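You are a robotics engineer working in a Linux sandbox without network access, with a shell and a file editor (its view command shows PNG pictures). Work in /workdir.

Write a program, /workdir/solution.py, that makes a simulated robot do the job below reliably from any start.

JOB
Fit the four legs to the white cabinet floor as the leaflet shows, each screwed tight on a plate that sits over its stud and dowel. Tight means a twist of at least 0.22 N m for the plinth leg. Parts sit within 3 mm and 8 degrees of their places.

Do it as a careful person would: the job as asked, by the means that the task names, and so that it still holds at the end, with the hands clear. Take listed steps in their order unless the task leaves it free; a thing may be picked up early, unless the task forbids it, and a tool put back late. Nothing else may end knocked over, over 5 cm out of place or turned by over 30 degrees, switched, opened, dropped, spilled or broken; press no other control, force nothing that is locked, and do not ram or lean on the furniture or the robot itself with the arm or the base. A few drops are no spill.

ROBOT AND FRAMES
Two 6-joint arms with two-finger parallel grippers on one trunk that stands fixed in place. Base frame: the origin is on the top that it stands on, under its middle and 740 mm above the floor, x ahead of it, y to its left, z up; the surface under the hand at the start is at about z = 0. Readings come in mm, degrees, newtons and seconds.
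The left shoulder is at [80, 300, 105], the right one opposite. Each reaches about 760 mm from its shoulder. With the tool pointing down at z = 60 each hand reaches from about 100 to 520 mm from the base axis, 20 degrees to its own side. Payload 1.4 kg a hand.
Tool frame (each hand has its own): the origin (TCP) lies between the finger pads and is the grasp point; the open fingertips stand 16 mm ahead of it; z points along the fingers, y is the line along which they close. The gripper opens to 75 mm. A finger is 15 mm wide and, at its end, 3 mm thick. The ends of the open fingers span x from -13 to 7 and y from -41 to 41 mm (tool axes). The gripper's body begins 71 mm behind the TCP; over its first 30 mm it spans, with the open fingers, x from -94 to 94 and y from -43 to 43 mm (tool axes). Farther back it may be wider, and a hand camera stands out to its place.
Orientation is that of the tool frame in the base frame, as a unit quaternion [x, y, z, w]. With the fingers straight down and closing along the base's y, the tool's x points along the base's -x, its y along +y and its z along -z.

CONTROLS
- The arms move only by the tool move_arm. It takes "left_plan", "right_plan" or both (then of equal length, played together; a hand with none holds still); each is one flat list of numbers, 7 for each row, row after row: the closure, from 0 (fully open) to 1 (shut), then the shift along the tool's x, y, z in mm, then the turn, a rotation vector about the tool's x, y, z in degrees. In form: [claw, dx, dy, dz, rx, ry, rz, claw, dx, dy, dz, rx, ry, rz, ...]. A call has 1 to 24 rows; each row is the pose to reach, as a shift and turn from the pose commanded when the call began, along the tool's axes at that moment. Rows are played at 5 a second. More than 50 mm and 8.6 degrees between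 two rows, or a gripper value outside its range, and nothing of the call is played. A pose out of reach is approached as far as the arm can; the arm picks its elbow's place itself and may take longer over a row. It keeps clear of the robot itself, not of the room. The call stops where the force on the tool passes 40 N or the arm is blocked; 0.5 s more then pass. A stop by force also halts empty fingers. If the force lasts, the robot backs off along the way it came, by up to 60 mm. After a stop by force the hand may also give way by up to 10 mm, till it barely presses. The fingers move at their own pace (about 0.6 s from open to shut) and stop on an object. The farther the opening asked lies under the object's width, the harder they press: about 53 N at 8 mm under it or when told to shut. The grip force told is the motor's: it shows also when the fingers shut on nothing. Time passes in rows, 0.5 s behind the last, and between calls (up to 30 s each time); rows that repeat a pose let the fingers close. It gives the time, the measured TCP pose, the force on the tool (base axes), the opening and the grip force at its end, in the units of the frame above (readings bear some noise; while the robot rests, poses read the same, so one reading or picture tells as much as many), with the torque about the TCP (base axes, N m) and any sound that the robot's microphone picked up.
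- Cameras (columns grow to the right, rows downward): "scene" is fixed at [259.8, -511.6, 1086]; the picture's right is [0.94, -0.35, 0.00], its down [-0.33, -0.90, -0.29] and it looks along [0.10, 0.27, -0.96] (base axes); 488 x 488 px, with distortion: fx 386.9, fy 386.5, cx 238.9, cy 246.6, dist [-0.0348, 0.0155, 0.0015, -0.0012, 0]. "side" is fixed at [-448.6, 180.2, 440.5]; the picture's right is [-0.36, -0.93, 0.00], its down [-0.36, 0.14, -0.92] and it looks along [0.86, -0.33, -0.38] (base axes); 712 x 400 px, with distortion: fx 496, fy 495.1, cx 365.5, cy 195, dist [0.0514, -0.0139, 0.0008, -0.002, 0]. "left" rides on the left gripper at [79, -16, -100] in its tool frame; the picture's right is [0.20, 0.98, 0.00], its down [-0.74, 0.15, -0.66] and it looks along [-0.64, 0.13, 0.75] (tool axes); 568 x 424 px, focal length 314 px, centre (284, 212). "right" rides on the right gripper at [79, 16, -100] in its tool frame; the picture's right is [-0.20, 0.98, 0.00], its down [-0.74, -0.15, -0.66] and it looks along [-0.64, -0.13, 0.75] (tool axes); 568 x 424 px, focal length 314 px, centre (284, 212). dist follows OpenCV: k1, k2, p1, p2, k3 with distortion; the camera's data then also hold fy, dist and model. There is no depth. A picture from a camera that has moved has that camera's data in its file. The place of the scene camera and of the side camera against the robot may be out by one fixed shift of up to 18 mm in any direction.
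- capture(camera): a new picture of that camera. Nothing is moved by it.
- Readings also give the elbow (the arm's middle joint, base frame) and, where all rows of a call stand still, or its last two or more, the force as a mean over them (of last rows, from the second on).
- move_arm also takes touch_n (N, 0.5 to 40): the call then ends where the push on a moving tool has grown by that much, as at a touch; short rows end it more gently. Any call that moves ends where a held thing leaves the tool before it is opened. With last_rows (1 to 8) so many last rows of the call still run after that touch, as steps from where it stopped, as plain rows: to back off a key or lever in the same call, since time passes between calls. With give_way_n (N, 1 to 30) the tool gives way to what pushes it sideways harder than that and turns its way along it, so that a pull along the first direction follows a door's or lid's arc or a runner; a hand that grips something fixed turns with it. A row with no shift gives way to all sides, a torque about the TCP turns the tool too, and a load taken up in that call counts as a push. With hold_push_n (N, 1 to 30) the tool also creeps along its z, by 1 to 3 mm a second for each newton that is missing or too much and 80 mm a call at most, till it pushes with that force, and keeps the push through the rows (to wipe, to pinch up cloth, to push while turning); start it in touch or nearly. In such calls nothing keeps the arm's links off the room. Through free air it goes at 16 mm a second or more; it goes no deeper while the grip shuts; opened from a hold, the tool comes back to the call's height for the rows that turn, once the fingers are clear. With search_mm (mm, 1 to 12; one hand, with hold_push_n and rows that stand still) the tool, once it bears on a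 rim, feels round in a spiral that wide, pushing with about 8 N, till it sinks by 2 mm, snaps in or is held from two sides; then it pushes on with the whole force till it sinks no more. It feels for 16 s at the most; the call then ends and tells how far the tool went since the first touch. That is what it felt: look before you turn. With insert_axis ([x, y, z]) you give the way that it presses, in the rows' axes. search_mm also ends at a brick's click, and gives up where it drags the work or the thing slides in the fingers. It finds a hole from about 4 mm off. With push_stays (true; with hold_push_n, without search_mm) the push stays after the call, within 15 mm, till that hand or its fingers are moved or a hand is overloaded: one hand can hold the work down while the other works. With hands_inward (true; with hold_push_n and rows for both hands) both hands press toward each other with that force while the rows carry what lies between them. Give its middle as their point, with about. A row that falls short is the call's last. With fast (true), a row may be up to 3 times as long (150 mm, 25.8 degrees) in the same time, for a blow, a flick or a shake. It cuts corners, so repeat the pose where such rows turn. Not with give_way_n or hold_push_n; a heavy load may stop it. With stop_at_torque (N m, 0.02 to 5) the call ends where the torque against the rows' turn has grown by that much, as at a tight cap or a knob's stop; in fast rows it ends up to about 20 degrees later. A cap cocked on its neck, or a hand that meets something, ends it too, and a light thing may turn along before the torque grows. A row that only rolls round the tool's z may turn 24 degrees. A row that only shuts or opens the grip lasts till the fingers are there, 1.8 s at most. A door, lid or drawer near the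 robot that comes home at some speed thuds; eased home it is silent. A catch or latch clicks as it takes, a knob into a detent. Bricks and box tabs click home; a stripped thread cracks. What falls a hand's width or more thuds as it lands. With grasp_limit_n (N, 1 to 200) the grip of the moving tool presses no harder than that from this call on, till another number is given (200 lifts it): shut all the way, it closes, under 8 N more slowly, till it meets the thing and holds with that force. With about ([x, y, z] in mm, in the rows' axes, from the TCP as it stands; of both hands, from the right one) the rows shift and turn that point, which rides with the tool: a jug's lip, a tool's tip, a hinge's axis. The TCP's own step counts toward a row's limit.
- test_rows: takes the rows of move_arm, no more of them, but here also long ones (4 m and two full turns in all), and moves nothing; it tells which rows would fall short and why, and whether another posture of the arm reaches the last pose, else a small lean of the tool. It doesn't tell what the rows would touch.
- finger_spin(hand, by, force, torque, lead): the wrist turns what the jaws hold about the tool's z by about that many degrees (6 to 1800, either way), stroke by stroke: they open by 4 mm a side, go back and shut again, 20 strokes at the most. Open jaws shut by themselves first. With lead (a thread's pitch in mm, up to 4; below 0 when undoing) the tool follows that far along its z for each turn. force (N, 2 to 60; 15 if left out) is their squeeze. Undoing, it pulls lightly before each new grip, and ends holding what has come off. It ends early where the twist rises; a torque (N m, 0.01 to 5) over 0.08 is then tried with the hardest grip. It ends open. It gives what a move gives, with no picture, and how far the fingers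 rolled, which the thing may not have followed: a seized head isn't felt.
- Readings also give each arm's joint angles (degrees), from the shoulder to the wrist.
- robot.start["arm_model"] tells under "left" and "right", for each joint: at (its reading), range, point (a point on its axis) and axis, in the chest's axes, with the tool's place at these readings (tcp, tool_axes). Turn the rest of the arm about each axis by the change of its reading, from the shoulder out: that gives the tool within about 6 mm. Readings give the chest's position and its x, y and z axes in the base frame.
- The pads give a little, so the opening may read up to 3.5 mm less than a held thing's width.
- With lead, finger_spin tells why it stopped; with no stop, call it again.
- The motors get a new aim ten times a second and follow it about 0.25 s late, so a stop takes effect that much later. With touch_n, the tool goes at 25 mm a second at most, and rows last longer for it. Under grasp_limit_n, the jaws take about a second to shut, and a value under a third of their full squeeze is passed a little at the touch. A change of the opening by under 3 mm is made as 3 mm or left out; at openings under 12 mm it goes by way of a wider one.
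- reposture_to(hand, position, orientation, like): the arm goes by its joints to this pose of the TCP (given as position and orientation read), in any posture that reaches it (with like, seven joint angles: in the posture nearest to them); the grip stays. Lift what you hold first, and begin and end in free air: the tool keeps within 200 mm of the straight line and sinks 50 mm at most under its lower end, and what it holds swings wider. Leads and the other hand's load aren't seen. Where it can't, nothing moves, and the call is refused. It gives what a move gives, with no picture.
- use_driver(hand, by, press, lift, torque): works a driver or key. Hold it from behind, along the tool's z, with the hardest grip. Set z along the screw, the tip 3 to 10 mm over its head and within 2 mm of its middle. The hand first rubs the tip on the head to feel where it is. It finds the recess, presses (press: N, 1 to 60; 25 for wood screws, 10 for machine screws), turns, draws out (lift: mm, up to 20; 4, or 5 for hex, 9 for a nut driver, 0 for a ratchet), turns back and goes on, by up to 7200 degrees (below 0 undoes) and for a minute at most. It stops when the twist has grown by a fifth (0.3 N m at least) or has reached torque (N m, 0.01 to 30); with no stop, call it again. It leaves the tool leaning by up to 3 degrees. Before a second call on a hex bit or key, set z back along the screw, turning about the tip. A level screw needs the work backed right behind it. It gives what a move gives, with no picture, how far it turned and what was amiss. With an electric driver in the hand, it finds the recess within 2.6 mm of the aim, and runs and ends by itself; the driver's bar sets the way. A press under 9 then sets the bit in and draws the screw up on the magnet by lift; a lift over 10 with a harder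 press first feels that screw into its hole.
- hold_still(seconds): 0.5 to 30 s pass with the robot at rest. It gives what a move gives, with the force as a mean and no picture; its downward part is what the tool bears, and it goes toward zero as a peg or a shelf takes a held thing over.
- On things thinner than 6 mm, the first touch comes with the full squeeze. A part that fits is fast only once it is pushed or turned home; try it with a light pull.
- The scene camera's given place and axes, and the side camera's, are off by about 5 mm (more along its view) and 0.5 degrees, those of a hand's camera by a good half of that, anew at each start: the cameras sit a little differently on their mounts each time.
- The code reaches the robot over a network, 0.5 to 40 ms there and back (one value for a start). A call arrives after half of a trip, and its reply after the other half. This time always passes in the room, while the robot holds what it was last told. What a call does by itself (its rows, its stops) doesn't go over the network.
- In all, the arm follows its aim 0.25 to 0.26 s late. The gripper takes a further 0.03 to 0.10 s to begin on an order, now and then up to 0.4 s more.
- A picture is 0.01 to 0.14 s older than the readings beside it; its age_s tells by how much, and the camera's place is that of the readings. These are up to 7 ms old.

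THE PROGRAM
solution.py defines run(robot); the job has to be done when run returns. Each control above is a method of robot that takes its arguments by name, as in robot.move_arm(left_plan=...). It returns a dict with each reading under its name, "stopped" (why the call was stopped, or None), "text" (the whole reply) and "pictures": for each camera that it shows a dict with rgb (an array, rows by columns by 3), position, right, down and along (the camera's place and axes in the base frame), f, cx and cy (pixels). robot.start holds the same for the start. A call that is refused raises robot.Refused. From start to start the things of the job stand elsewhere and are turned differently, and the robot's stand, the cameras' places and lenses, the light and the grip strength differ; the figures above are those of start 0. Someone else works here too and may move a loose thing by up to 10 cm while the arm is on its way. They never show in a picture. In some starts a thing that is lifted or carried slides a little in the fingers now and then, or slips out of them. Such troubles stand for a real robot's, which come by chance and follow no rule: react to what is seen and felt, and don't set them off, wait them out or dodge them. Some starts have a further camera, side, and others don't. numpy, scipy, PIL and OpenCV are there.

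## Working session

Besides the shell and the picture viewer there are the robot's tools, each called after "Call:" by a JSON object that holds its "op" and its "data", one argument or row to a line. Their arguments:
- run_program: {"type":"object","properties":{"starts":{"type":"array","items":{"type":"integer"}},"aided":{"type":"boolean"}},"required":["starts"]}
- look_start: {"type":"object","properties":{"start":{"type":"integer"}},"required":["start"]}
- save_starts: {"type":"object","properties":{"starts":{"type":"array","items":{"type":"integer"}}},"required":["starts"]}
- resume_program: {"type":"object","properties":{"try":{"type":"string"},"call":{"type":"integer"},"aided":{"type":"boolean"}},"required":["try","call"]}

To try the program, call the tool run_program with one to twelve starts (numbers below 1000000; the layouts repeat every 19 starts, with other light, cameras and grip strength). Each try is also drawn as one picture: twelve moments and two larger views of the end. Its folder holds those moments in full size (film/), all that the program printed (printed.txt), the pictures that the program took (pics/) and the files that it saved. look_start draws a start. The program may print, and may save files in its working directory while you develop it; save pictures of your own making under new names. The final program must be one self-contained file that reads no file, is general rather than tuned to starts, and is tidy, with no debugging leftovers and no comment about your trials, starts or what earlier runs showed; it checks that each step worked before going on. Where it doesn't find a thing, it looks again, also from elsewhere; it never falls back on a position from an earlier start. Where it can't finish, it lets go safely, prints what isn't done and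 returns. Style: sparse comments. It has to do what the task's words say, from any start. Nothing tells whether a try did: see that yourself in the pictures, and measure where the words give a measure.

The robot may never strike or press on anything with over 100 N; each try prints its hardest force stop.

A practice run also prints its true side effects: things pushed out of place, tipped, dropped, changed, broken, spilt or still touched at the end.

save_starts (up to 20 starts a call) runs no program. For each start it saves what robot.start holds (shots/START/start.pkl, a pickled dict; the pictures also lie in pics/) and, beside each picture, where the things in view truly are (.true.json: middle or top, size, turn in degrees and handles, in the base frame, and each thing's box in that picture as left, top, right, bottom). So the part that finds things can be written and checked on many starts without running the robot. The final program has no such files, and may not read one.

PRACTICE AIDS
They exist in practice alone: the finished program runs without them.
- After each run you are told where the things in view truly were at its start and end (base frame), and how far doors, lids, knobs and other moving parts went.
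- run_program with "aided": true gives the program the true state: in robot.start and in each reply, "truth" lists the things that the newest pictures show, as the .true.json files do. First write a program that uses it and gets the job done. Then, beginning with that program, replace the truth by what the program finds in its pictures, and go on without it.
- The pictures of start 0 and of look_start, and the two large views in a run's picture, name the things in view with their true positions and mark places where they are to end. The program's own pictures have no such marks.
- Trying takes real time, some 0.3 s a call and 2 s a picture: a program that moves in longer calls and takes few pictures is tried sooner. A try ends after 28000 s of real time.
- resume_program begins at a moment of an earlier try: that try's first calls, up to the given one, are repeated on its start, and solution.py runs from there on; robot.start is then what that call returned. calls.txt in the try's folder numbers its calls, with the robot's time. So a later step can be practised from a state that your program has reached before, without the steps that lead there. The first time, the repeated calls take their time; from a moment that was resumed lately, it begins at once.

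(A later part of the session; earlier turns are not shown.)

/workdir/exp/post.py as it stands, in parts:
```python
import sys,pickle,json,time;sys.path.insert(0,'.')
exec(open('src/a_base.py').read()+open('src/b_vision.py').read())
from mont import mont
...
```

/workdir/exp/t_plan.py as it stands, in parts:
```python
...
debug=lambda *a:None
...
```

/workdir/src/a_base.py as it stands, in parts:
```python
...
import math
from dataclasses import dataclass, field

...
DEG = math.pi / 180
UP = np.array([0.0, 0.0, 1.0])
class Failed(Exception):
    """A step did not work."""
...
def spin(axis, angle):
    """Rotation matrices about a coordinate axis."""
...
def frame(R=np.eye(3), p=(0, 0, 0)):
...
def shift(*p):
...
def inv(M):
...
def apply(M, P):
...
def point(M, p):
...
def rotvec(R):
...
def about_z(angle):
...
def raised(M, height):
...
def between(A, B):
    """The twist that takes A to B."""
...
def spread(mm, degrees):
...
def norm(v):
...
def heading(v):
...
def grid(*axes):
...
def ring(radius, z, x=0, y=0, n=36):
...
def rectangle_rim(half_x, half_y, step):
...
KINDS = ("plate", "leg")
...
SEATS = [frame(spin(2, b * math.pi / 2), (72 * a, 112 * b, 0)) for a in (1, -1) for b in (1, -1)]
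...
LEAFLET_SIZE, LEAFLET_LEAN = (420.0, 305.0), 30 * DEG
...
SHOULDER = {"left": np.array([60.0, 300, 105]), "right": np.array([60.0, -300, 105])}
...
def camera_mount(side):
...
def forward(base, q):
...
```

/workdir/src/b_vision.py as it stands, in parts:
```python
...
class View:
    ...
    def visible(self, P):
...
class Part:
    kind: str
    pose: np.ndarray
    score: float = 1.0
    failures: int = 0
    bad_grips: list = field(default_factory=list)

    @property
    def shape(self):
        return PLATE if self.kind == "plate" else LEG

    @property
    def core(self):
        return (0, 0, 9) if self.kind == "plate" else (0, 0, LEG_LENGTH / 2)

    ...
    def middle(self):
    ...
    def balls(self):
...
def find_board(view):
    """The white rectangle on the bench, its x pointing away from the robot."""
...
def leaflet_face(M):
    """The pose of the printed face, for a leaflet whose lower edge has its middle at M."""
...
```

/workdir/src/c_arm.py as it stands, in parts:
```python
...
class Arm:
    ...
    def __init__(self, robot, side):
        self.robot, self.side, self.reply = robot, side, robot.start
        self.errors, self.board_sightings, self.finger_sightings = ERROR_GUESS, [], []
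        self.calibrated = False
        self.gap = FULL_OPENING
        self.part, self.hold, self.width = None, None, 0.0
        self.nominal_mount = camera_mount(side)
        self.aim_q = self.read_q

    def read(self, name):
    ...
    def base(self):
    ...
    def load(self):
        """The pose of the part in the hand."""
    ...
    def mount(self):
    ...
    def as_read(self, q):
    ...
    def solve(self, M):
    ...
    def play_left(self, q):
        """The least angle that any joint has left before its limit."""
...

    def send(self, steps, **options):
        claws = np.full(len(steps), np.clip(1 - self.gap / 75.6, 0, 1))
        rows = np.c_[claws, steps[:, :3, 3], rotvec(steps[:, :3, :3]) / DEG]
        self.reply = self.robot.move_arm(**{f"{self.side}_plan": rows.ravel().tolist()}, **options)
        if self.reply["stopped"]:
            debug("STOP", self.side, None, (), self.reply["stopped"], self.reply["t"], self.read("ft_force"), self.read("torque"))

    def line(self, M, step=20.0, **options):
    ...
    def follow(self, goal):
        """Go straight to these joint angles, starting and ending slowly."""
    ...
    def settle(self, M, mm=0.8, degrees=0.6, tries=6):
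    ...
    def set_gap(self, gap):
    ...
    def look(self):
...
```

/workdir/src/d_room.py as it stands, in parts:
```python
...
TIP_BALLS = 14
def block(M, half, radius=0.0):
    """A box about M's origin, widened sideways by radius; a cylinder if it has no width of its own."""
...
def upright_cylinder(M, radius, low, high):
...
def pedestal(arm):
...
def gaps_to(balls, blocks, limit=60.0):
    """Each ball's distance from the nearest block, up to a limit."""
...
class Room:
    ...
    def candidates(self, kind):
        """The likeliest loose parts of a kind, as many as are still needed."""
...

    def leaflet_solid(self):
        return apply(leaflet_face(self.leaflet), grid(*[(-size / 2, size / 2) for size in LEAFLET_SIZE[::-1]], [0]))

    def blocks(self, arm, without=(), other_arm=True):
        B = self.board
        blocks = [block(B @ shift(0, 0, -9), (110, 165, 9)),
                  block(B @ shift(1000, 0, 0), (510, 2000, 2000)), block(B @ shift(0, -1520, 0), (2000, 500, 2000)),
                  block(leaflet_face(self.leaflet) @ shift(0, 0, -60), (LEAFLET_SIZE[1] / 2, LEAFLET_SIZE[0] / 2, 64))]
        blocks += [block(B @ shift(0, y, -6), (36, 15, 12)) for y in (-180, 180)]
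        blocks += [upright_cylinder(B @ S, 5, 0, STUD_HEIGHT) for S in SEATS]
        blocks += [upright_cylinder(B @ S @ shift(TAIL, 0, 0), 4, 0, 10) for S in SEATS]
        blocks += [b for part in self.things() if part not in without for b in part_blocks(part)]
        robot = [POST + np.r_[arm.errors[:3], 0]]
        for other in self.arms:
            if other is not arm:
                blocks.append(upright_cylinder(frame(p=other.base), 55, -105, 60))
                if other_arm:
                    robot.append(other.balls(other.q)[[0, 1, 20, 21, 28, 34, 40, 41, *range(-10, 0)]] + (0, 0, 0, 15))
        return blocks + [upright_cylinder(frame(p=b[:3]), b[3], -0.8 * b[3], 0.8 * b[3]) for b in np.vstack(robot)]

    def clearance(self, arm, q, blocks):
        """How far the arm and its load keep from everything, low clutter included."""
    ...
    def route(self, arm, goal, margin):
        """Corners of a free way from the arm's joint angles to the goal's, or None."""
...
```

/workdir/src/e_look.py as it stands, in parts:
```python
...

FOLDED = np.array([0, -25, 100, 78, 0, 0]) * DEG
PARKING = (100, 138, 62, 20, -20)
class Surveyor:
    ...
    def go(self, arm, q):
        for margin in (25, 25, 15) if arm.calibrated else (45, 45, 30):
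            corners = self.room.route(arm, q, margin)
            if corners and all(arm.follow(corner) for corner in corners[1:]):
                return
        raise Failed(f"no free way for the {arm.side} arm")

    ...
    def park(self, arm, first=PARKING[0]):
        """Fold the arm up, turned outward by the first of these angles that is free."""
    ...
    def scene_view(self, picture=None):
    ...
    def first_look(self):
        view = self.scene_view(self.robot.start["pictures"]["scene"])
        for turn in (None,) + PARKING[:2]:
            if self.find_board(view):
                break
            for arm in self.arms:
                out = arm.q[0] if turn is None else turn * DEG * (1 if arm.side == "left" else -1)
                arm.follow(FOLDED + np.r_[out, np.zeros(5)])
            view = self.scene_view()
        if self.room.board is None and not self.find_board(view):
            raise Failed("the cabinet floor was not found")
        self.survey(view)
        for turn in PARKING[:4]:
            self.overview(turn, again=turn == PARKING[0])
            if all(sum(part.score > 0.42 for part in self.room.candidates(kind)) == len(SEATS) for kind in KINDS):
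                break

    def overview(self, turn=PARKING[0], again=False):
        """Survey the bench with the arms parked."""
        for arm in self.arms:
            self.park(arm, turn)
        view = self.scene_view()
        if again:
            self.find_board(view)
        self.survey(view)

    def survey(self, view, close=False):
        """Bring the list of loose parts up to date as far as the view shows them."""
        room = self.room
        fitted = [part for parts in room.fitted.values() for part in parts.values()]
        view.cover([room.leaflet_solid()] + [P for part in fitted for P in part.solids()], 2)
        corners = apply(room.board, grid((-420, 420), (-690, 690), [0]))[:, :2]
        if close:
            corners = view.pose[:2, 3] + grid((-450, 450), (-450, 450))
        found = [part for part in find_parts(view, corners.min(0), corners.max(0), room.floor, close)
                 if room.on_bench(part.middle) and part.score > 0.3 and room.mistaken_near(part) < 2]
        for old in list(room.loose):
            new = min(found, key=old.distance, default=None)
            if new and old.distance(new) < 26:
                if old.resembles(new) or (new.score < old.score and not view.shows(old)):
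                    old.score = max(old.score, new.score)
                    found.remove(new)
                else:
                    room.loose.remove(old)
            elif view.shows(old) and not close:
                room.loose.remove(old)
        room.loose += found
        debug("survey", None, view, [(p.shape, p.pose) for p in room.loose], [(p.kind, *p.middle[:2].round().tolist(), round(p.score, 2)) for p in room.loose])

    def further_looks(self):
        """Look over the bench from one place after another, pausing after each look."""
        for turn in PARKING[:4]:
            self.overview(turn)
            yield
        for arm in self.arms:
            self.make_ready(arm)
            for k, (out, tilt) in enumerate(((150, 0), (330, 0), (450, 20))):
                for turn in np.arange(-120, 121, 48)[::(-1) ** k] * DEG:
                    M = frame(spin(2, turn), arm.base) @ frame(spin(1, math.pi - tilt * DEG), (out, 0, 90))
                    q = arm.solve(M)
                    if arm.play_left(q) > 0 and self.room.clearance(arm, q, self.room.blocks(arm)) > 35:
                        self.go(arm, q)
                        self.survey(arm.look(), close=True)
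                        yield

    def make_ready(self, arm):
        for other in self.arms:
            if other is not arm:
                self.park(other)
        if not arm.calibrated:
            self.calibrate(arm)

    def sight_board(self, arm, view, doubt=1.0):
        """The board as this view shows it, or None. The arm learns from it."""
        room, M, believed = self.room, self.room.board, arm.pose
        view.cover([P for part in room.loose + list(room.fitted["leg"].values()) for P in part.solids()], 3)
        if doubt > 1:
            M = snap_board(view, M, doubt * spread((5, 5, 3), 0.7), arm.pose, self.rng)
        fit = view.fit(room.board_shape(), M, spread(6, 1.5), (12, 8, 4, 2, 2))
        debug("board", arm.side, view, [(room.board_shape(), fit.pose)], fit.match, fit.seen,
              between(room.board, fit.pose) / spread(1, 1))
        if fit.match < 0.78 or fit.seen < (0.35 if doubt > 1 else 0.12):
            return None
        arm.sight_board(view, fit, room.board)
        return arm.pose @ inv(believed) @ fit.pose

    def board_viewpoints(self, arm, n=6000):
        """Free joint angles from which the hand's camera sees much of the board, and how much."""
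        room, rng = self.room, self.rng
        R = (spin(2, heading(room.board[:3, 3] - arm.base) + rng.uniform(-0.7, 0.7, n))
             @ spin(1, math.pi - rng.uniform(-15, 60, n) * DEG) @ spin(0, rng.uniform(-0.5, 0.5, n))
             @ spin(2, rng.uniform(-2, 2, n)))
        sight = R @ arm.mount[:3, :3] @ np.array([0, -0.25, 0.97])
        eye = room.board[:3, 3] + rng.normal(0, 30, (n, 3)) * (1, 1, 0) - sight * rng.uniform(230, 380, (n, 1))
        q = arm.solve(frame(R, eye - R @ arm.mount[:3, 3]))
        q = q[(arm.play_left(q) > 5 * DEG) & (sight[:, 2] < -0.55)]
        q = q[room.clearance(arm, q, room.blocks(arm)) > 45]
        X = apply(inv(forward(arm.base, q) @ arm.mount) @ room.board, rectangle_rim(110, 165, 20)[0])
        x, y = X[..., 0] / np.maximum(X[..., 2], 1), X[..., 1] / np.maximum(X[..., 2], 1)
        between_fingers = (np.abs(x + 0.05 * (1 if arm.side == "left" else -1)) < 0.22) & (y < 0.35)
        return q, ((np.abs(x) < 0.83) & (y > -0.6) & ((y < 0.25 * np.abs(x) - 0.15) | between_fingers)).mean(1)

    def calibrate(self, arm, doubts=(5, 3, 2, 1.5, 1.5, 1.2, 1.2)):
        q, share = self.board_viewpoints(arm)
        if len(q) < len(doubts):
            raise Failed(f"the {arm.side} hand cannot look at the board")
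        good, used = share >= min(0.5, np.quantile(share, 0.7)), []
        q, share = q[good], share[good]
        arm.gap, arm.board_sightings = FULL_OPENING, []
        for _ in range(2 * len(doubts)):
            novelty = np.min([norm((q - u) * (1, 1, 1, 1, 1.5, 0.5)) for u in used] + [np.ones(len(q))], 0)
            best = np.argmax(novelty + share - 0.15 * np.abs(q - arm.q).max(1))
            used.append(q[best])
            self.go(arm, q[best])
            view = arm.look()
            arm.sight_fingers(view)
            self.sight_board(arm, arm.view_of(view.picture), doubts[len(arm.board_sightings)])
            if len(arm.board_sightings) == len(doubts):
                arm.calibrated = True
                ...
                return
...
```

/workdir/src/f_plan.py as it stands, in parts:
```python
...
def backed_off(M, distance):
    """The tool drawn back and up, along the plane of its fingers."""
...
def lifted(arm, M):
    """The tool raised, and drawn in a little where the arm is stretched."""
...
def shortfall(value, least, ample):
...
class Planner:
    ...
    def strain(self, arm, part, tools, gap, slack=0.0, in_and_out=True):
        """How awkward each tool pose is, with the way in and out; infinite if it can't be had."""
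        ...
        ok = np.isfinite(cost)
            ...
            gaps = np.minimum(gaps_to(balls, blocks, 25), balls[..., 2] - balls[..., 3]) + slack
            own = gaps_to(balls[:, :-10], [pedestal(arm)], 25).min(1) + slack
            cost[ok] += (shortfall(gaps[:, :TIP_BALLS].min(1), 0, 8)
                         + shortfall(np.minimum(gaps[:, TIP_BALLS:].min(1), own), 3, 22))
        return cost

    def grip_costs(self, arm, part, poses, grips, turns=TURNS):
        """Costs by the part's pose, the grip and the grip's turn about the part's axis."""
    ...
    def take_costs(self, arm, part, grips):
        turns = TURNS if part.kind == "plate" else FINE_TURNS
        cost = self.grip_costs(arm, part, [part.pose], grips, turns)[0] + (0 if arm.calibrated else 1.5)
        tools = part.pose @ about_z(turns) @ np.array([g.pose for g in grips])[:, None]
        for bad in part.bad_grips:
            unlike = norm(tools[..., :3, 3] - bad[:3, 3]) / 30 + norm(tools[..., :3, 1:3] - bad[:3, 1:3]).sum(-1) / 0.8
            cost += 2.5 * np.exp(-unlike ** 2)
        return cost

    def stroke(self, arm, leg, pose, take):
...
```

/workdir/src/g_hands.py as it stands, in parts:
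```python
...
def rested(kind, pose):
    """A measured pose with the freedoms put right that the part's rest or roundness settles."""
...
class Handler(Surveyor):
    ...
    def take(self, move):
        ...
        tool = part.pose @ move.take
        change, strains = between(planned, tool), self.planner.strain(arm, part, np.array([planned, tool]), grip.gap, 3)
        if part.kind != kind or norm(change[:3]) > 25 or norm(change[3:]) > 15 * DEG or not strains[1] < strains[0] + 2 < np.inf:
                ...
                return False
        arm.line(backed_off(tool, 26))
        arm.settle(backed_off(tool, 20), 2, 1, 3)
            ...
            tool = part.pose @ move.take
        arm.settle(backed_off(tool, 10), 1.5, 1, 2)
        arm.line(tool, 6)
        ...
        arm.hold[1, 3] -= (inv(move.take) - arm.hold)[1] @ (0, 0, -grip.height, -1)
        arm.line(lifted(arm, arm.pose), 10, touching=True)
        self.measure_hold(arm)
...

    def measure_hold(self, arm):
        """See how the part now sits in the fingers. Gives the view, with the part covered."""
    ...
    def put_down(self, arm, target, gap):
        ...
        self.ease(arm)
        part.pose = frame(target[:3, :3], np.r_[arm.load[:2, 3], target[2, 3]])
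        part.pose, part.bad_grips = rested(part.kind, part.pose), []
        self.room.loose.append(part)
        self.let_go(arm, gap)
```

```bash
cd /workdir && python3 - <<'EOF'
import re
def sub(f,a,b,n=1):
    s=open(f).read(); assert s.count(a)>=1,(f,a); open(f,'w').write(s.replace(a,b) if n==0 else s.replace(a,b,n))
# arm: ask before going
sub('src/c_arm.py','''        self.nominal_mount = camera_mount(side)
''','''        self.bad_poses = []
        self.nominal_mount = camera_mount(side)
''')
sub('src/c_arm.py','''    def send(self, steps, **options):
        claws = np.full(len(steps), np.clip(1 - self.gap / 75.6, 0, 1))
        rows = np.c_[claws, steps[:, :3, 3], rotvec(steps[:, :3, :3]) / DEG]
        self.reply = self.robot.move_arm(**{f"{self.side}_plan": rows.ravel().tolist()}, **options)
''','''    def rows(self, steps):
        claws = np.full(len(steps), np.clip(1 - self.gap / 75.6, 0, 1))
        return {f"{self.side}_plan": np.c_[claws, steps[:, :3, 3], rotvec(steps[:, :3, :3]) / DEG].ravel().tolist()}

    def may_pass(self, corners):
        """Whether the robot lets the arm go through these joint angles; it keeps its own distance from itself."""
        q = np.vstack([np.linspace(a, b, 24 // (len(corners) - 1) + 1)[1:] for a, b in zip(corners, corners[1:])])
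        steps = inv(self.read_pose) @ forward(SHOULDER[self.side], self.as_read(q))
        return "would meet" not in self.robot.test_rows(**self.rows(steps))["text"]

    def send(self, steps, **options):
        self.reply = self.robot.move_arm(**self.rows(steps), **options)
        if "out of reach" in self.reply["text"]:
            debug("SHORT", self.side, None, (), [l for l in self.reply["text"].split("\\n") if "out of reach" in l][0][-110:])
''')
# room
sub('src/d_room.py','''                blocks.append(upright_cylinder(frame(p=other.base), 55, -105, 60))
                if other_arm:
''','''                blocks.append(upright_cylinder(frame(p=other.base), 65, -105, 60 if other_arm else 330))
                if other_arm:
''')
sub('src/d_room.py','''    def leaflet_solid(self):
''','''    def spots(self):
        """Places on the bench where a part could lie within reach."""
        P = apply(self.board, grid(np.arange(-400, 401, 40), np.arange(-680, 681, 40), [0]))
        reach = np.min([norm(P[:, :2] - arm.base[:2]) for arm in self.arms], 0)
        free = gaps_to(np.c_[P, np.full(len(P), 10.0)], [self.leaflet_block()]) > 0
        return P[free & (P[:, 0] > 0) & (reach > 90) & (reach < 780) & (norm(P[:, :2]) > 90)]

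    def leaflet_block(self):
        return block(leaflet_face(self.leaflet) @ shift(0, 0, -60), (LEAFLET_SIZE[1] / 2, LEAFLET_SIZE[0] / 2, 64))

    def behind_leaflet(self, eyes, P):
        a, b = (apply(inv(leaflet_face(self.leaflet)), X) for X in (eyes, P))
        a, b = a[:, None], b[None]
        crossing = a + (b - a) * (a[..., 2:] / (a[..., 2:] - b[..., 2:] + 1e-9))
        within = (np.abs(crossing[..., :2]) < np.array(LEAFLET_SIZE[::-1]) / 2 + 20).all(-1)
        return within & (a[..., 2] * b[..., 2] < 0)

    def leaflet_solid(self):
''')
sub('src/d_room.py','''                  block(leaflet_face(self.leaflet) @ shift(0, 0, -60), (LEAFLET_SIZE[1] / 2, LEAFLET_SIZE[0] / 2, 64))]
''','''                  self.leaflet_block()]
''')
# look
sub('src/e_look.py','FOLDED = np.array([0, -25, 100, 78, 0, 0]) * DEG','FOLDED = np.array([0, 0, 80, 82, 0, 0]) * DEG')
sub('src/e_look.py','''        for margin in (25, 25, 15) if arm.calibrated else (45, 45, 30):
            corners = self.room.route(arm, q, margin)
            if corners and all(arm.follow(corner) for corner in corners[1:]):
                return
''','''        for margin in (25, 45, 25, 15) if arm.calibrated else (45, 60, 45, 30):
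            corners = self.room.route(arm, q, margin)
            if corners and arm.may_pass(corners) and all(arm.follow(corner) for corner in corners[1:]):
                return
        arm.bad_poses.append(forward(arm.base, q))
''')
s=open('src/e_look.py').read()
a=s.index('        self.survey(view)\n        for turn in PARKING[:4]:');b=s.index('    def survey(')
s=s[:a]+'''        self.survey(view)
        for arm in self.arms:
            self.park(arm)
        self.find_board(self.scene_view())
        for _ in self.further_looks(rounds=1):
            if all(sum(part.score > 0.42 for part in self.room.candidates(kind)) == len(SEATS) for kind in KINDS):
                break

    def overview(self, turn=PARKING[0]):
        """Survey the bench with the arms parked."""
        for arm in self.arms:
            self.park(arm, turn)
        return self.survey(self.scene_view())

'''+s[b:]
a=s.index('        room.loose += found\n');b=s.index('    def make_ready(')
s=s[:a]+'''        room.loose += found
        debug("survey", None, view, [(p.shape, p.pose) for p in room.loose], [(p.kind, *p.middle[:2].round().tolist(), round(p.score, 2)) for p in room.loose])
        return view

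    def further_looks(self, rounds=2):
        """Look from one place after another, pausing after each look: with the scene camera, then with the
        hands at what that did not show, and in a second round at everything."""
        spots = self.room.spots()
        around, need = spots[:, None] + ring(40, 0, n=6), np.ones(len(spots))
        for turn in PARKING[:4]:
            need[self.overview(turn).visible(around).all(1)] = 0
            yield
        for _ in range(rounds):
            for arm in self.arms:
                mine = (spots[:, 1] * np.sign(arm.base[1]) > -100) & (need > 0)
                q, sees = self.viewpoints(arm, spots[mine], spots) if mine.any() else ([], [])
                while len(q) and (sees @ need).max() >= 1:
                    best = np.argmax(sees @ need)
                    need[sees[best]] *= 0.45
                    self.make_ready(arm)
                    try:
                        self.go(arm, q[best])
                    except Failed:
                        continue
                    need[self.survey(arm.look(), close=True).visible(around).all(1) & sees[best]] = 0
                    yield
            need[:] = 1

'''+s[b:]
a=s.index('    def board_viewpoints(');b=s.index('        if len(q) < len(doubts):')
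s=s[:a]+'''    def viewpoints(self, arm, aims, P, n=6000):
        """Free joint angles from which the hand's camera looks at one of the aims, and the points it sees from each."""
        room, rng = self.room, self.rng
        aims = rng.choice(aims, n) + rng.normal(0, 30, (n, 3)) * (1, 1, 0)
        R = (spin(2, heading(aims - arm.base) + rng.uniform(-0.7, 0.7, n))
             @ spin(1, math.pi - rng.uniform(-15, 60, n) * DEG) @ spin(0, rng.uniform(-0.5, 0.5, n))
             @ spin(2, rng.uniform(-2, 2, n)))
        sight = R @ arm.mount[:3, :3] @ np.array([0, -0.25, 0.97])
        q = arm.solve(frame(R, aims - sight * rng.uniform(230, 380, (n, 1)) - R @ arm.mount[:3, 3]))
        q = q[(arm.play_left(q) > 5 * DEG) & (sight[:, 2] < -0.55)]
        q = q[room.clearance(arm, q, room.blocks(arm)) > 45]
        cameras = forward(arm.base, q) @ arm.mount
        X = apply(inv(cameras), P)
        x, y = X[..., 0] / np.maximum(X[..., 2], 1), X[..., 1] / np.maximum(X[..., 2], 1)
        between_fingers = (np.abs(x + 0.05 * np.sign(arm.base[1])) < 0.22) & (y < 0.35)
        in_picture = (np.abs(x) < 0.83) & (y > -0.6) & ((y < 0.25 * np.abs(x) - 0.15) | between_fingers)
        steep = norm(X) < 2 * cameras[:, 2, 3:]
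        return q, in_picture & steep & ~room.behind_leaflet(cameras[:, :3, 3], P)

    def calibrate(self, arm, doubts=(5, 3, 2, 1.5, 1.5, 1.2, 1.2)):
        board = self.room.board
        q, sees = self.viewpoints(arm, board[None, :3, 3], apply(board, rectangle_rim(110, 165, 20)[0]))
        share = sees.mean(1)
'''+s[b:]
s=s.replace("(0.35 if doubt > 1 else 0.12)","(0.35 if doubt > 1 else 0.025)")
open('src/e_look.py','w').write(s)
# planner
sub('src/f_plan.py','''            own = gaps_to(balls[:, :-10], [pedestal(arm)], 25).min(1) + slack
            cost[ok] += (shortfall(gaps[:, :TIP_BALLS].min(1), 0, 8)
                         + shortfall(np.minimum(gaps[:, TIP_BALLS:].min(1), own), 3, 22))
        return cost
''','''            own = gaps_to(balls[:, :-10], [pedestal(arm)]) + slack
            cost[ok] += (shortfall(gaps[:, :TIP_BALLS].min(1), 0, 8) + shortfall(own[:, :-3].min(1), 15, 60)
                         + shortfall(np.minimum(gaps[:, TIP_BALLS:].min(1), own.min(1)), 3, 22))
        for bad in arm.bad_poses:
            unlike = norm(tools[..., :3, 3] - bad[:3, 3]) / 70 + norm(tools[..., :3, 1:3] - bad[:3, 1:3]).sum(-1) / 0.8
            cost += 2.5 * np.exp(-unlike ** 2)
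        return cost
''')
sub('src/f_plan.py','''        cost = self.grip_costs(arm, part, [part.pose], grips, turns)[0] + (0 if arm.calibrated else 1.5)
        tools = part.pose @ about_z(turns) @ np.array([g.pose for g in grips])[:, None]
        for bad in part.bad_grips:
            unlike = norm(tools[..., :3, 3] - bad[:3, 3]) / 30 + norm(tools[..., :3, 1:3] - bad[:3, 1:3]).sum(-1) / 0.8
            cost += 2.5 * np.exp(-unlike ** 2)
        return cost
''','''        return self.grip_costs(arm, part, [part.pose], grips, turns)[0] + (0 if arm.calibrated else 1.5)
''')
sub('src/b_vision.py','    bad_grips: list = field(default_factory=list)\n','')
sub('src/a_base.py','import dataclass, field','import dataclass')
# hands
s=open('src/g_hands.py').read()
a=s.index('        change, strains = between(planned');b=s.index('        arm.line(backed_off(tool, 26))')
s=s[:a]+'''        change = between(planned, tool)
        before, now = self.planner.strain(arm, part, np.array([planned, tool]), grip.gap, 3)
        if part.kind != kind or norm(change[:3]) > 25 or norm(change[3:]) > 15 * DEG or not now < before + 2:
            return False
        if not arm.may_pass([arm.q, arm.solve(backed_off(tool, 20)), arm.solve(raised(tool, -2))]):
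            arm.bad_poses.append(tool)
            return False
'''+s[b:]
a=s.index('        arm.settle(backed_off(tool, 10), 1.5, 1, 2)');b=s.index('        arm.line(lifted(arm, arm.pose), 10, touching=True)')
s=s[:a]+'''        self.close_on(arm, tool, grip)
        self.room.loose.remove(part)
        arm.part, arm.width, arm.hold = part, grip.width, inv(arm.pose) @ part.pose
        arm.hold[1, 3] -= point(arm.hold, grip.height * UP)[1]
'''+s[b:]
s=s.replace('''    def measure_hold(self''','''    def close_on(self, arm, tool, grip):
        """Go in and shut the fingers; once more, a little higher, if they meet a wider part such as a flange."""
        for height in (0, 3):
            arm.settle(backed_off(tool, 10), 1.5, 1, 2)
            arm.line(raised(tool, height + 2), 6)
            arm.settle(raised(tool, height), 1.5, 1, 3)
            off = between(tool, arm.pose)
            if norm(off[:3]) < 8:
                arm.set_gap(0)
            width = arm.opening
            debug("grip", arm.side, None, (), arm.opening, off / spread(1, 1), between(tool, arm.pose) / spread(1, 1), arm.read("ft_force"))
            if grip.width - 6 < width < grip.width + 3:
                return
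            arm.set_gap(grip.gap)
            if width < grip.width:
                break
        arm.bad_poses.append(tool)
        raise Failed("the fingers did not close on the part")

    def measure_hold(self''')
s=s.replace('''        part.pose = frame(target[:3, :3], np.r_[arm.load[:2, 3], target[2, 3]])
        part.pose, part.bad_grips = rested(part.kind, part.pose), []
''','''        part.pose = rested(part.kind, frame(target[:3, :3], np.r_[arm.load[:2, 3], target[2, 3]]))
''')
open('src/g_hands.py','w').write(s)
EOF
cat exp/t_plan.py; ./mk.sh exp/full.py
```

```text
exec(open('/workdir/exp/lib.py').read())
debug=lambda *a:None
class R: pass
def world(i):
    """the layout from its true places"""
    s=pickle.load(open(f'/workdir/shots/{i}/start.pkl','rb'));r=R();r.start=s
    S=Surveyor(r);v=S.scene_view(s['pictures']['scene']);assert S.find_board(v);S.survey(v)
    T=[t for t in json.load(open(f'/workdir/shots/{i}/pics/000_scene.true.json'))['things'] if t['name'] in('leg plate','plinth leg')]
    off=np.median([min((np.array(t['centre'][:2])-p.middle[:2] for t in T),key=norm) for p in S.room.loose if p.kind=='leg'] or [[0,0]],0)
    for a in S.arms: a.errors=a.errors.copy();a.errors[:2]=-off;a.calibrated=True
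    seen=S.room.loose;S.room.loose=[]
    for t in T:
        kind=t['name'].split()[1];c=np.array(t['centre'][:2])-off
        near=[p for p in seen if p.kind==kind and norm(p.middle[:2]-c)<22]
        S.room.loose.append(near[0] if near else Part(kind,(standing if kind=='plate' else leg_lying)(c,np.random.uniform(0,7)),.5))
    return S
if __name__=='__main__':
  np.random.seed(0)
  for i in eval(sys.argv[1]):
    S=world(i);P=Planner(S.room);room=S.room;print('layout',i,len(room.loose),room.board[:2,3])
    for kind in KINDS:
        out='';t=time.time();n=0
        while room.missing(kind) and n<16:
            m=P.next_move(kind);n+=1
            if m is None: out+=' NONE '+str([p.middle.round() for p in room.candidates(kind)]);break
            p=m.part
            if room.floor(p.middle[:2])==0: out+=('\n   ' if kind=='leg' else '')+f' d={norm(p.middle[:2]-m.arm.base[:2]):.0f}'
            out+=f' {m.arm.side[0]} c={m.cost:.1f} t={m.grip.tilt/DEG:.0f}'+(f' h{m.grip.height:.0f}/{m.grip.depth:.0f} yz={(p.pose@m.take)[2,1]:.1f}' if m.grip in SPARE_GRIPS else '')+'>'+(f'S{m.seat};' if m.seat is not None else ('up' if m.target[2,2]>.9 else 'lie'))
            p.pose=rested(kind,m.target)
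            if m.seat is not None: room.fitted[kind][m.seat]=p;room.loose.remove(p)
        print(' ',kind,out,'%.1fs'%((time.time()-t)/n),flush=True)
```

```bash
cd /workdir/exp && timeout 550 python3 t_plan.py "range(19)" 2>&1 | grep -E "layout|NONE|Error|error" | tr '\n' ' ' | cut -c1-1500
```

```text
layout 0 8 [ 327.1  -176.89] layout 1 8 [322.38 100.02] layout 2 8 [301.74  79.16] layout 3 8 [295.95 311.15] layout 4 8 [303.06  19.07] layout 5 8 [314.72  34.65] layout 6 8 [261.09  70.82] layout 7 8 [301.11  15.73] layout 8 8 [283.99 326.53] layout 9 8 [303.28  28.04] layout 10 8 [313.62 322.14] layout 11 8 [285.52 327.74] layout 12 8 [302.58 320.2 ] layout 13 8 [ 393.18 -275.68] layout 14 8 [ 248.6  -305.47] layout 15 8 [ 410.64 -235.73] layout 16 8 [293.1  314.77] layout 17 8 [303.75  34.15] layout 18 8 [ 400.05 -191.18] 
```

Call:
{"op": "run_program", "data": {
  "starts": [9,15,13]
}}

```text
start 9: the program ran to its end; ended at 3366 s after 2518 calls; force stops 2, the hardest at 40 N; side effects: none; picture: runs/019_start9/film.png
truly, at the start (base frame, mm): leg plate middle [286.0, 444.0, 9.0], turned 125.0 degrees; leg plate middle [157.0, 206.0, 9.0], turned 47.0 degrees; leg plate middle [127.0, -110.0, 9.0], turned 24.0 degrees; leg plate middle [250.0, -234.0, 9.0], turned -176.0 degrees; plinth leg middle [260.0, 310.0, 20.0], turned -105.0 degrees; plinth leg middle [555.0, 265.0, 20.0], turned 149.0 degrees; plinth leg middle [332.0, -320.0, 20.0], turned -20.0 degrees; plinth leg middle [533.0, -248.0, 20.0], turned -135.0 degrees; leg stand middle [372.0, 338.0, 13.0], turned -97.0 degrees; leg stand middle [379.0, -372.0, 13.0], turned -68.0 degrees; leaflet middle [551.0, -6.0, 133.0], turned -100.0 degrees; brad box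 middle [670.0, -530.0, 18.0], turned -73.0 degrees; pine offcut middle [670.0, 610.0, 10.0], turned -121.0 degrees
truly, at the end (base frame, mm): leg plate middle [234.0, 152.0, 27.0], turned 90.0 degrees; leg plate middle [377.0, 152.0, 27.0], turned 91.0 degrees; leg plate middle [233.0, -92.0, 27.0], turned -90.0 degrees; leg plate middle [377.0, -91.0, 27.0], turned -90.0 degrees; plinth leg middle [233.0, 142.0, 79.0], turned 45.0 degrees; plinth leg middle [377.0, 142.0, 82.0], turned 47.0 degrees; plinth leg middle [233.0, -82.0, 79.0], turned -152.0 degrees; plinth leg middle [741.0, -419.0, 20.0], turned -26.0 degrees
9.0, 0.3)]
447 survey  [('plate', 64.0, -239.0, 0.3)]
448 survey  [('plate', 64.0, -239.0, 0.3)]
449 survey  [('plate', 64.0, -239.0, 0.3)]
450 survey  [('plate', 64.0, -239.0, 0.3)]
451 survey  [('plate', 64.0, -239.0, 0.3)]
452 survey  [('plate', 64.0, -239.0, 0.3)]
453 survey  [('plate', 64.0, -239.0, 0.3)]
454 survey  [('plate', 64.0, -239.0, 0.3)]
455 survey  [('plate', 64.0, -239.0, 0.3)]
456 survey  [('plate', 64.0, -239.0, 0.3)]
457 survey  [('plate', 64.0, -239.0, 0.3)]
458 survey  [('plate', 64.0, -239.0, 0.3)]
459 survey  [('plate', 64.0, -239.0, 0.3)]
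460 survey  [('plate', 64.0, -239.0, 0.3)]
461 survey  [('plate', 64.0, -239.0, 0.3)]
462 survey  [('plate', 64.0, -239.0, 0.3)]
463 survey  [('plate', 64.0, -239.0, 0.3)]
464 survey  [('plate', 64.0, -239.0, 0.3)]
465 survey  [('plate', 64.0, -239.0, 0.3)]
466 survey  [('plate', 64.0, -239.0, 0.3)]
467 survey  [('plate', 64.0, -239.0, 0.3)]
468 survey  [('plate', 64.0, -239.0, 0.3)]
469 survey  [('plate', 64.0, -239.0, 0.3)]
470 survey  [('plate', 64.0, -239.0, 0.3)]
471 survey  [('plate', 64.0, -239.0, 0.3)]
472 survey  [('plate', 64.0, -239.0, 0.3)]
473 survey  [('plate', 64.0, -239.0, 0.3)]
474 survey  [('plate', 64.0, -239.0, 0.3)]
475 survey  [('plate', 64.0, -239.0, 0.3)]
476 survey  [('plate', 64.0, -239.0, 0.3)]
477 survey  [('plate', 64.0, -239.0, 0.3)]
478 survey  [('plate', 64.0, -239.0, 0.3)]
479 survey  [('plate', 64.0, -239.0, 0.3)]
480 survey  [('plate', 64.0, -239.0, 0.3)]
481 survey  [('plate', 64.0, -239.0, 0.3)]
482 survey  [('plate', 64.0, -239.0, 0.3)]
483 survey  [('plate', 64.0, -239.0, 0.3)]
484 survey  [('plate', 64.0, -239.0, 0.3)]
485 survey  [('plate', 64.0, -239.0, 0.3)]
486 survey  [('plate', 64.0, -239.0, 0.3)]
487 survey  [('plate', 64.0, -239.0, 0.3)]
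488 survey  [('plate', 64.0, -239.0, 0.3)]
489 survey  [('plate', 64.0, -239.0, 0.3)]
490 survey  [('plate', 64.0, -239.0, 0.3)]
491 survey  [('plate', 64.0, -239.0, 0.3)]
492 survey  [('plate', 64.0, -239.0, 0.3)]
493 survey  [('plate', 64.0, -239.0, 0.3)]
494 survey  [('plate', 64.0, -239.0, 0.3)]
495 survey  [('plate', 64.0, -239.0, 0.3)]
496 survey  [('plate', 64.0, -239.0, 0.3)]
497 survey  [('plate', 64.0, -239.0, 0.3)]
498 survey  [('plate', 64.0, -239.0, 0.3)]
499 survey  [('plate', 64.0, -239.0, 0.3)]
500 survey  [('plate', 64.0, -239.0, 0.3)]
501 survey  [('plate', 64.0, -239.0, 0.3)]
502 survey  [('plate', 64.0, -239.0, 0.3)]
Giving up: no further leg was found within reach.
Not done: 2 leg(s) not fitted.

start 15: the program ran to its end; ended at 1312 s after 952 calls; force stops 0; side effects: none; picture: runs/019_start15/film.png
truly, at the start (base frame, mm): leg plate middle [159.0, -140.0, 9.0], turned 174.0 degrees; leg plate middle [256.0, 70.0, 9.0], turned -85.0 degrees; leg plate middle [344.0, -430.0, 9.0], turned -38.0 degrees; leg plate middle [715.0, -301.0, 9.0], turned -141.0 degrees; plinth leg middle [349.0, 3.0, 20.0], turned 72.0 degrees; plinth leg middle [124.0, 75.0, 20.0], turned 39.0 degrees; plinth leg middle [627.0, -641.0, 20.0], turned -111.0 degrees; plinth leg middle [764.0, -494.0, 20.0], turned 53.0 degrees; pine offcut middle [255.0, 410.0, 10.0], turned -76.0 degrees; leaflet middle [570.0, -6.0, 133.0], turned -41.0 degrees; leg stand middle [146.0, -4.0, 13.0], turned -46.0 degrees
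truly, at the end (base frame, mm): leg plate middle [372.0, -122.0, 27.0], turned 135.0 degrees; leg plate middle [269.0, -223.0, 27.0], turned 135.0 degrees; leg plate middle [442.0, -395.0, 27.0], turned -45.0 degrees; leg plate middle [544.0, -293.0, 27.0], turned -47.0 degrees; plinth leg middle [276.0, -230.0, 79.0], turned -135.0 degrees; plinth leg middle [435.0, -388.0, 79.0], turned -132.0 degrees; plinth leg middle [378.0, -128.0, 79.0], turned -67.0 degrees; plinth leg middle [764.0, -494.0, 20.0], turned 53.0 degrees; sanding block middle [-35.0, 700.0, 14.0], turned -28.0 degrees; pine offcut middle [255.0, 410.0, 10.0], turned -76.0 degrees
ey  [('leg', 768.0, -471.0, 1.0)]
113 survey  [('leg', 768.0, -471.0, 1.0)]
114 survey  [('leg', 768.0, -471.0, 1.0)]
115 survey  [('leg', 768.0, -471.0, 1.0)]
116 survey  [('leg', 768.0, -471.0, 1.0)]
117 survey  [('leg', 768.0, -471.0, 1.0)]
118 survey  [('leg', 768.0, -471.0, 1.0)]
119 survey  [('leg', 768.0, -471.0, 1.0)]
120 survey  [('leg', 768.0, -471.0, 1.0)]
121 survey  [('leg', 768.0, -471.0, 1.0)]
122 survey  [('leg', 768.0, -471.0, 1.0)]
123 survey  [('leg', 768.0, -471.0, 1.0)]
124 survey  [('leg', 768.0, -471.0, 1.0)]
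125 survey  [('leg', 768.0, -471.0, 1.0)]
126 survey  [('leg', 768.0, -471.0, 1.0)]
127 survey  [('leg', 768.0, -471.0, 1.0), ('leg', 72.0, -288.0, 0.37)]
128 survey  [('leg', 768.0, -471.0, 1.0), ('leg', 72.0, -288.0, 0.37)]
129 survey  [('leg', 768.0, -471.0, 1.0), ('leg', 72.0, -288.0, 0.37)]
130 survey  [('leg', 768.0, -471.0, 1.0), ('leg', 72.0, -288.0, 0.37), ('leg', -40.0, -16.0, 0.3)]
131 survey  [('leg', 768.0, -471.0, 1.0), ('leg', 72.0, -288.0, 0.37), ('leg', -40.0, -16.0, 0.3)]
132 survey  [('leg', 768.0, -471.0, 1.0), ('leg', 72.0, -288.0, 0.37), ('leg', -40.0, -16.0, 0.3)]
133 survey  [('leg', 768.0, -471.0, 1.0), ('leg', 72.0, -288.0, 0.37), ('leg', -40.0, -16.0, 0.3)]
134 survey  [('leg', 768.0, -471.0, 1.0), ('leg', 72.0, -288.0, 0.37), ('leg', -40.0, -16.0, 0.3)]
135 survey  [('leg', 768.0, -471.0, 1.0), ('leg', 72.0, -288.0, 0.37), ('leg', -40.0, -16.0, 0.3)]
136 survey  [('leg', 768.0, -471.0, 1.0), ('leg', 72.0, -288.0, 0.37), ('leg', -40.0, -16.0, 0.3)]
137 survey  [('leg', 768.0, -471.0, 1.0), ('leg', 72.0, -288.0, 0.37), ('leg', -40.0, -16.0, 0.3)]
138 survey  [('leg', 768.0, -471.0, 1.0), ('leg', 72.0, -288.0, 0.37), ('leg', -40.0, -16.0, 0.3)]
139 survey  [('leg', 768.0, -471.0, 1.0), ('leg', 72.0, -288.0, 0.37), ('leg', -40.0, -16.0, 0.3)]
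140 survey  [('leg', 768.0, -471.0, 1.0), ('leg', 72.0, -288.0, 0.37), ('leg', -40.0, -16.0, 0.3)]
141 survey  [('leg', 768.0, -471.0, 1.0), ('leg', 72.0, -288.0, 0.37), ('leg', -40.0, -16.0, 0.3)]
142 survey  [('leg', 768.0, -471.0, 1.0), ('leg', 72.0, -288.0, 0.37), ('leg', -40.0, -16.0, 0.3)]
143 survey  [('leg', 768.0, -471.0, 1.0), ('leg', 72.0, -288.0, 0.37), ('leg', -40.0, -16.0, 0.3)]
144 survey  [('leg', 768.0, -471.0, 1.0), ('leg', 72.0, -288.0, 0.37), ('leg', -40.0, -16.0, 0.3)]
145 survey  [('leg', 768.0, -471.0, 1.0), ('leg', 72.0, -288.0, 0.37), ('leg', -40.0, -16.0, 0.3)]
Giving up: no further leg was found within reach.
Not done: 1 leg(s) not fitted.

start 13: the program ran to its end; ended at 93 s after 88 calls; force stops 0; side effects: none; picture: runs/019_start13/film.png
truly, at the start (base frame, mm): leg plate middle [219.0, -74.0, 9.0], turned -167.0 degrees; leg plate middle [319.0, -26.0, 9.0], turned -51.0 degrees; leg plate middle [348.0, -476.0, 9.0], turned -5.0 degrees; leg plate middle [634.0, -379.0, 9.0], turned 56.0 degrees; plinth leg middle [86.0, -156.0, 20.0], turned 139.0 degrees; plinth leg middle [72.0, 87.0, 20.0], turned -104.0 degrees; plinth leg middle [511.0, -448.0, 21.0], turned -51.0 degrees; plinth leg middle [701.0, -398.0, 20.0], turned -84.0 degrees; pine offcut middle [255.0, 410.0, 10.0], turned -76.0 degrees; leaflet middle [550.0, 17.0, 133.0], turned -48.0 degrees; leg stand middle [145.0, -4.0, 13.0], turned -45.0 degrees
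truly, at the end (base frame, mm): leg plate middle [219.0, -74.0, 9.0], turned -167.0 degrees; leg plate middle [319.0, -26.0, 9.0], turned -51.0 degrees; leg plate middle [348.0, -476.0, 9.0], turned -5.0 degrees; leg plate middle [634.0, -379.0, 9.0], turned 56.0 degrees; plinth leg middle [86.0, -156.0, 20.0], turned 139.0 degrees; plinth leg middle [72.0, 87.0, 20.0], turned -104.0 degrees; plinth leg middle [511.0, -448.0, 21.0], turned -51.0 degrees; plinth leg middle [701.0, -398.0, 20.0], turned -84.0 degrees
he shoulder); short by 9.0 mm and 6.0 degrees)
 SHORT left  as the arm can: row 1 (row 1: joint 4, 6 at its end (1 is at the shoulder); short by 33.0 mm and 7.0 degrees)
9 board left 0.91 0.44 [ 10.03 -14.16  76.48  -5.39  -0.45   0.89]
 SHORT left  as the arm can: row 2 (row 2: joint 4, 6 at its end (1 is at the shoulder); short by 11.0 mm and 5.0 degrees)
 SHORT left  as the arm can: row 2 (row 2: joint 4, 6 at its end (1 is at the shoulder); short by 10.0 mm and 5.0 degrees)
 SHORT left  as the arm can: row 1 (row 1: joint 4, 6 at its end (1 is at the shoulder); short by 41.0 mm and 6.0 degrees)
10 board left 0.91 0.70 [-4.36  8.6   6.55  0.29  1.74  0.07]
 SHORT left r as the arm can: row 2 (row 2: joint 4, 6 at its end (1 is at the shoulder); short by 7.0 mm and 6.0 degrees)
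 SHORT left r as the arm can: row 2 (row 2: joint 4, 6 at its end (1 is at the shoulder); short by 9.0 mm and 7.0 degrees)
 SHORT left  as the arm can: row 1 (row 1: joint 4, 6 at its end (1 is at the shoulder); short by 10.0 mm and 6.0 degrees)
 SHORT left  as the arm can: row 1 (row 1: joint 4, 6 at its end (1 is at the shoulder); short by 20.0 mm and 6.0 degrees)
 SHORT left r as the arm can: row 2 (row 2: joint 4, 6 at its end (1 is at the shoulder); short by 7.0 mm and 6.0 degrees)
 SHORT left  as the arm can: row 1 (row 1: joint 4, 6 at its end (1 is at the shoulder); short by 10.0 mm and 6.0 degrees)
 SHORT left  as the arm can: row 1 (row 1: joint 4, 6 at its end (1 is at the shoulder); short by 27.0 mm and 7.0 degrees)
11 board left 0.93 0.76 [-2.17  4.72  5.24  0.2   0.74  0.15]
 SHORT left r as the arm can: row 2 (row 2: joint 4, 6 at its end (1 is at the shoulder); short by 8.0 mm and 6.0 degrees)
 SHORT left  as the arm can: row 1 (row 1: joint 4, 6 at its end (1 is at the shoulder); short by 10.0 mm and 7.0 degrees)
 SHORT left r as the arm can: row 2 (row 2: joint 4, 6 at its end (1 is at the shoulder); short by 9.0 mm and 7.0 degrees)
 SHORT left  as the arm can: row 1 (row 1: joint 4, 6 at its end (1 is at the shoulder); short by 12.0 mm and 7.0 degrees)
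 SHORT left r as the arm can: row 1 (row 1: joint 4, 6 at its end (1 is at the shoulder); short by 8.0 mm and 1.0 degrees)
12 board left 0.92 0.91 [-3.42  1.09  4.21  0.11  0.47 -0.07]
Giving up: row 20 steps farther than a row can; nothing moved.
 SHORT left r as the arm can: row 2 (row 2: joint 4, 6 at its end (1 is at the shoulder); short by 9.0 mm and 6.0 degrees)
Not done: 4 plate(s) and 4 leg(s) not fitted.
```

```bash
cd /workdir && cut -c1-200 runs/019_start13/printed.txt | head -40
```

```text
0 survey  [('plate', 302.0, -36.0, 0.9), ('plate', 217.0, -89.0, 0.86), ('plate', 325.0, -493.0, 0.84), ('plate', 615.0, -405.0, 0.8), ('leg', 687.0, -416.0, 0.69), ('leg', 497.0, -465.0, 0.6), ('leg'
1 survey  [('plate', 302.0, -36.0, 0.9), ('plate', 217.0, -89.0, 0.86), ('plate', 325.0, -493.0, 0.9), ('plate', 615.0, -405.0, 0.8), ('leg', 687.0, -416.0, 0.69), ('leg', 497.0, -465.0, 0.62), ('leg'
2 survey  [('plate', 302.0, -36.0, 0.9), ('plate', 217.0, -89.0, 0.88), ('plate', 325.0, -493.0, 0.9), ('plate', 615.0, -405.0, 0.82), ('leg', 687.0, -416.0, 0.69), ('leg', 497.0, -465.0, 0.62), ('leg
3 survey  [('plate', 302.0, -36.0, 0.9), ('plate', 217.0, -89.0, 0.88), ('plate', 325.0, -493.0, 0.9), ('plate', 615.0, -405.0, 0.82), ('leg', 687.0, -416.0, 0.69), ('leg', 497.0, -465.0, 0.62), ('leg
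4 survey  [('plate', 302.0, -36.0, 0.91), ('plate', 217.0, -89.0, 0.88), ('plate', 325.0, -493.0, 0.9), ('plate', 615.0, -405.0, 0.82), ('leg', 687.0, -416.0, 0.69), ('leg', 497.0, -465.0, 0.62), ('le
 SHORT left far as the arm can: row 4 (row 4: joint 4 at its end (1 is at the shoulder); short by 11.0 mm and 6.0 degrees)
 SHORT left far as the arm can: row 6 (row 6: joint 4 at its end (1 is at the shoulder); short by 23.0 mm and 7.0 degrees)
 SHORT left far as the arm can: row 3 (row 3: joint 4 at its end (1 is at the shoulder); short by 17.0 mm and 7.0 degrees)
 SHORT left far as the arm can: row 7 (row 7: joint 6 at its end (1 is at the shoulder); short by 17.0 mm and 3.0 degrees)
5 board left 0.00 0.00 [-0.02 -0.01 -0.02  0.   -0.   -0.  ]
 SHORT left ar as the arm can: row 11 (row 11: joint 4 at its end (1 is at the shoulder); short by 6.0 mm and 3.0 degrees)
 SHORT left  far as the arm can: row 1 (row 1: joint 4 at its end (1 is at the shoulder); short by 6.0 mm and 3.0 degrees)
 SHORT left  far as the arm can: row 2 (row 2: joint 4 at its end (1 is at the shoulder); short by 4.0 mm and 2.0 degrees)
 SHORT left far as the arm can: row 1 (row 1: joint 4 at its end (1 is at the shoulder); short by 42.0 mm and 6.0 degrees)
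6 board left 0.00 0.00 [ -1.9  -17.64  12.93  -0.74  -0.81  -1.17]
 SHORT left  far as the arm can: row 2 (row 2: joint 4 at its end (1 is at the shoulder); short by 6.0 mm and 2.0 degrees)
 SHORT left r as the arm can: row 1 (row 1: joint 4, 6 at its end (1 is at the shoulder); short by 4.0 mm and 3.0 degrees)
 SHORT left  as the arm can: row 1 (row 1: joint 4, 6 at its end (1 is at the shoulder); short by 43.0 mm and 6.0 degrees)
7 board left 0.93 0.10 [ 46.72 -55.5   51.41  -3.92  -1.64   1.18]
 SHORT left r as the arm can: row 2 (row 2: joint 4, 6 at its end (1 is at the shoulder); short by 4.0 mm and 3.0 degrees)
 SHORT left  as the arm can: row 1 (row 1: joint 4, 6 at its end (1 is at the shoulder); short by 16.0 mm and 6.0 degrees)
 SHORT left r as the arm can: row 2 (row 2: joint 4, 6 at its end (1 is at the shoulder); short by 8.0 mm and 6.0 degrees)
 SHORT left  as the arm can: row 1 (row 1: joint 4, 6 at its end (1 is at the shoulder); short by 19.0 mm and 6.0 degrees)
8 board left 0.88 0.34 [ 18.12 -18.53  73.6   -5.37  -1.65   1.12]
 SHORT left r as the arm can: row 2 (row 2: joint 4, 6 at its end (1 is at the shoulder); short by 8.0 mm and 6.0 degrees)
 SHORT left r as the arm can: row 1 (row 1: joint 4, 6 at its end (1 is at the shoulder); short by 7.0 mm and 7.0 degrees)
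 SHORT left r as the arm can: row 2 (row 2: joint 4, 6 at its end (1 is at the shoulder); short by 9.0 mm and 7.0 degrees)
 SHORT left r as the arm can: row 1 (row 1: joint 4, 6 at its end (1 is at the shoulder); short by 9.0 mm and 6.0 degrees)
 SHORT left  as the arm can: row 1 (row 1: joint 4, 6 at its end (1 is at the shoulder); short by 33.0 mm and 7.0 degrees)
9 board left 0.91 0.44 [ 10.03 -14.16  76.48  -5.39  -0.45   0.89]
 SHORT left  as the arm can: row 2 (row 2: joint 4, 6 at its end (1 is at the shoulder); short by 11.0 mm and 5.0 degrees)
 SHORT left  as the arm can: row 2 (row 2: joint 4, 6 at its end (1 is at the shoulder); short by 10.0 mm and 5.0 degrees)
 SHORT left  as the arm can: row 1 (row 1: joint 4, 6 at its end (1 is at the shoulder); short by 41.0 mm and 6.0 degrees)
10 board left 0.91 0.70 [-4.36  8.6   6.55  0.29  1.74  0.07]
 SHORT left r as the arm can: row 2 (row 2: joint 4, 6 at its end (1 is at the shoulder); short by 7.0 mm and 6.0 degrees)
 SHORT left r as the arm can: row 2 (row 2: joint 4, 6 at its end (1 is at the shoulder); short by 9.0 mm and 7.0 degrees)
 SHORT left  as the arm can: row 1 (row 1: joint 4, 6 at its end (1 is at the shoulder); short by 10.0 mm and 6.0 degrees)
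 SHORT left  as the arm can: row 1 (row 1: joint 4, 6 at its end (1 is at the shoulder); short by 20.0 mm and 6.0 degrees)
 SHORT left r as the arm can: row 2 (row 2: joint 4, 6 at its end (1 is at the shoulder); short by 7.0 mm and 6.0 degrees)
 SHORT left  as the arm can: row 1 (row 1: joint 4, 6 at its end (1 is at the shoulder); short by 10.0 mm and 6.0 degrees)
```

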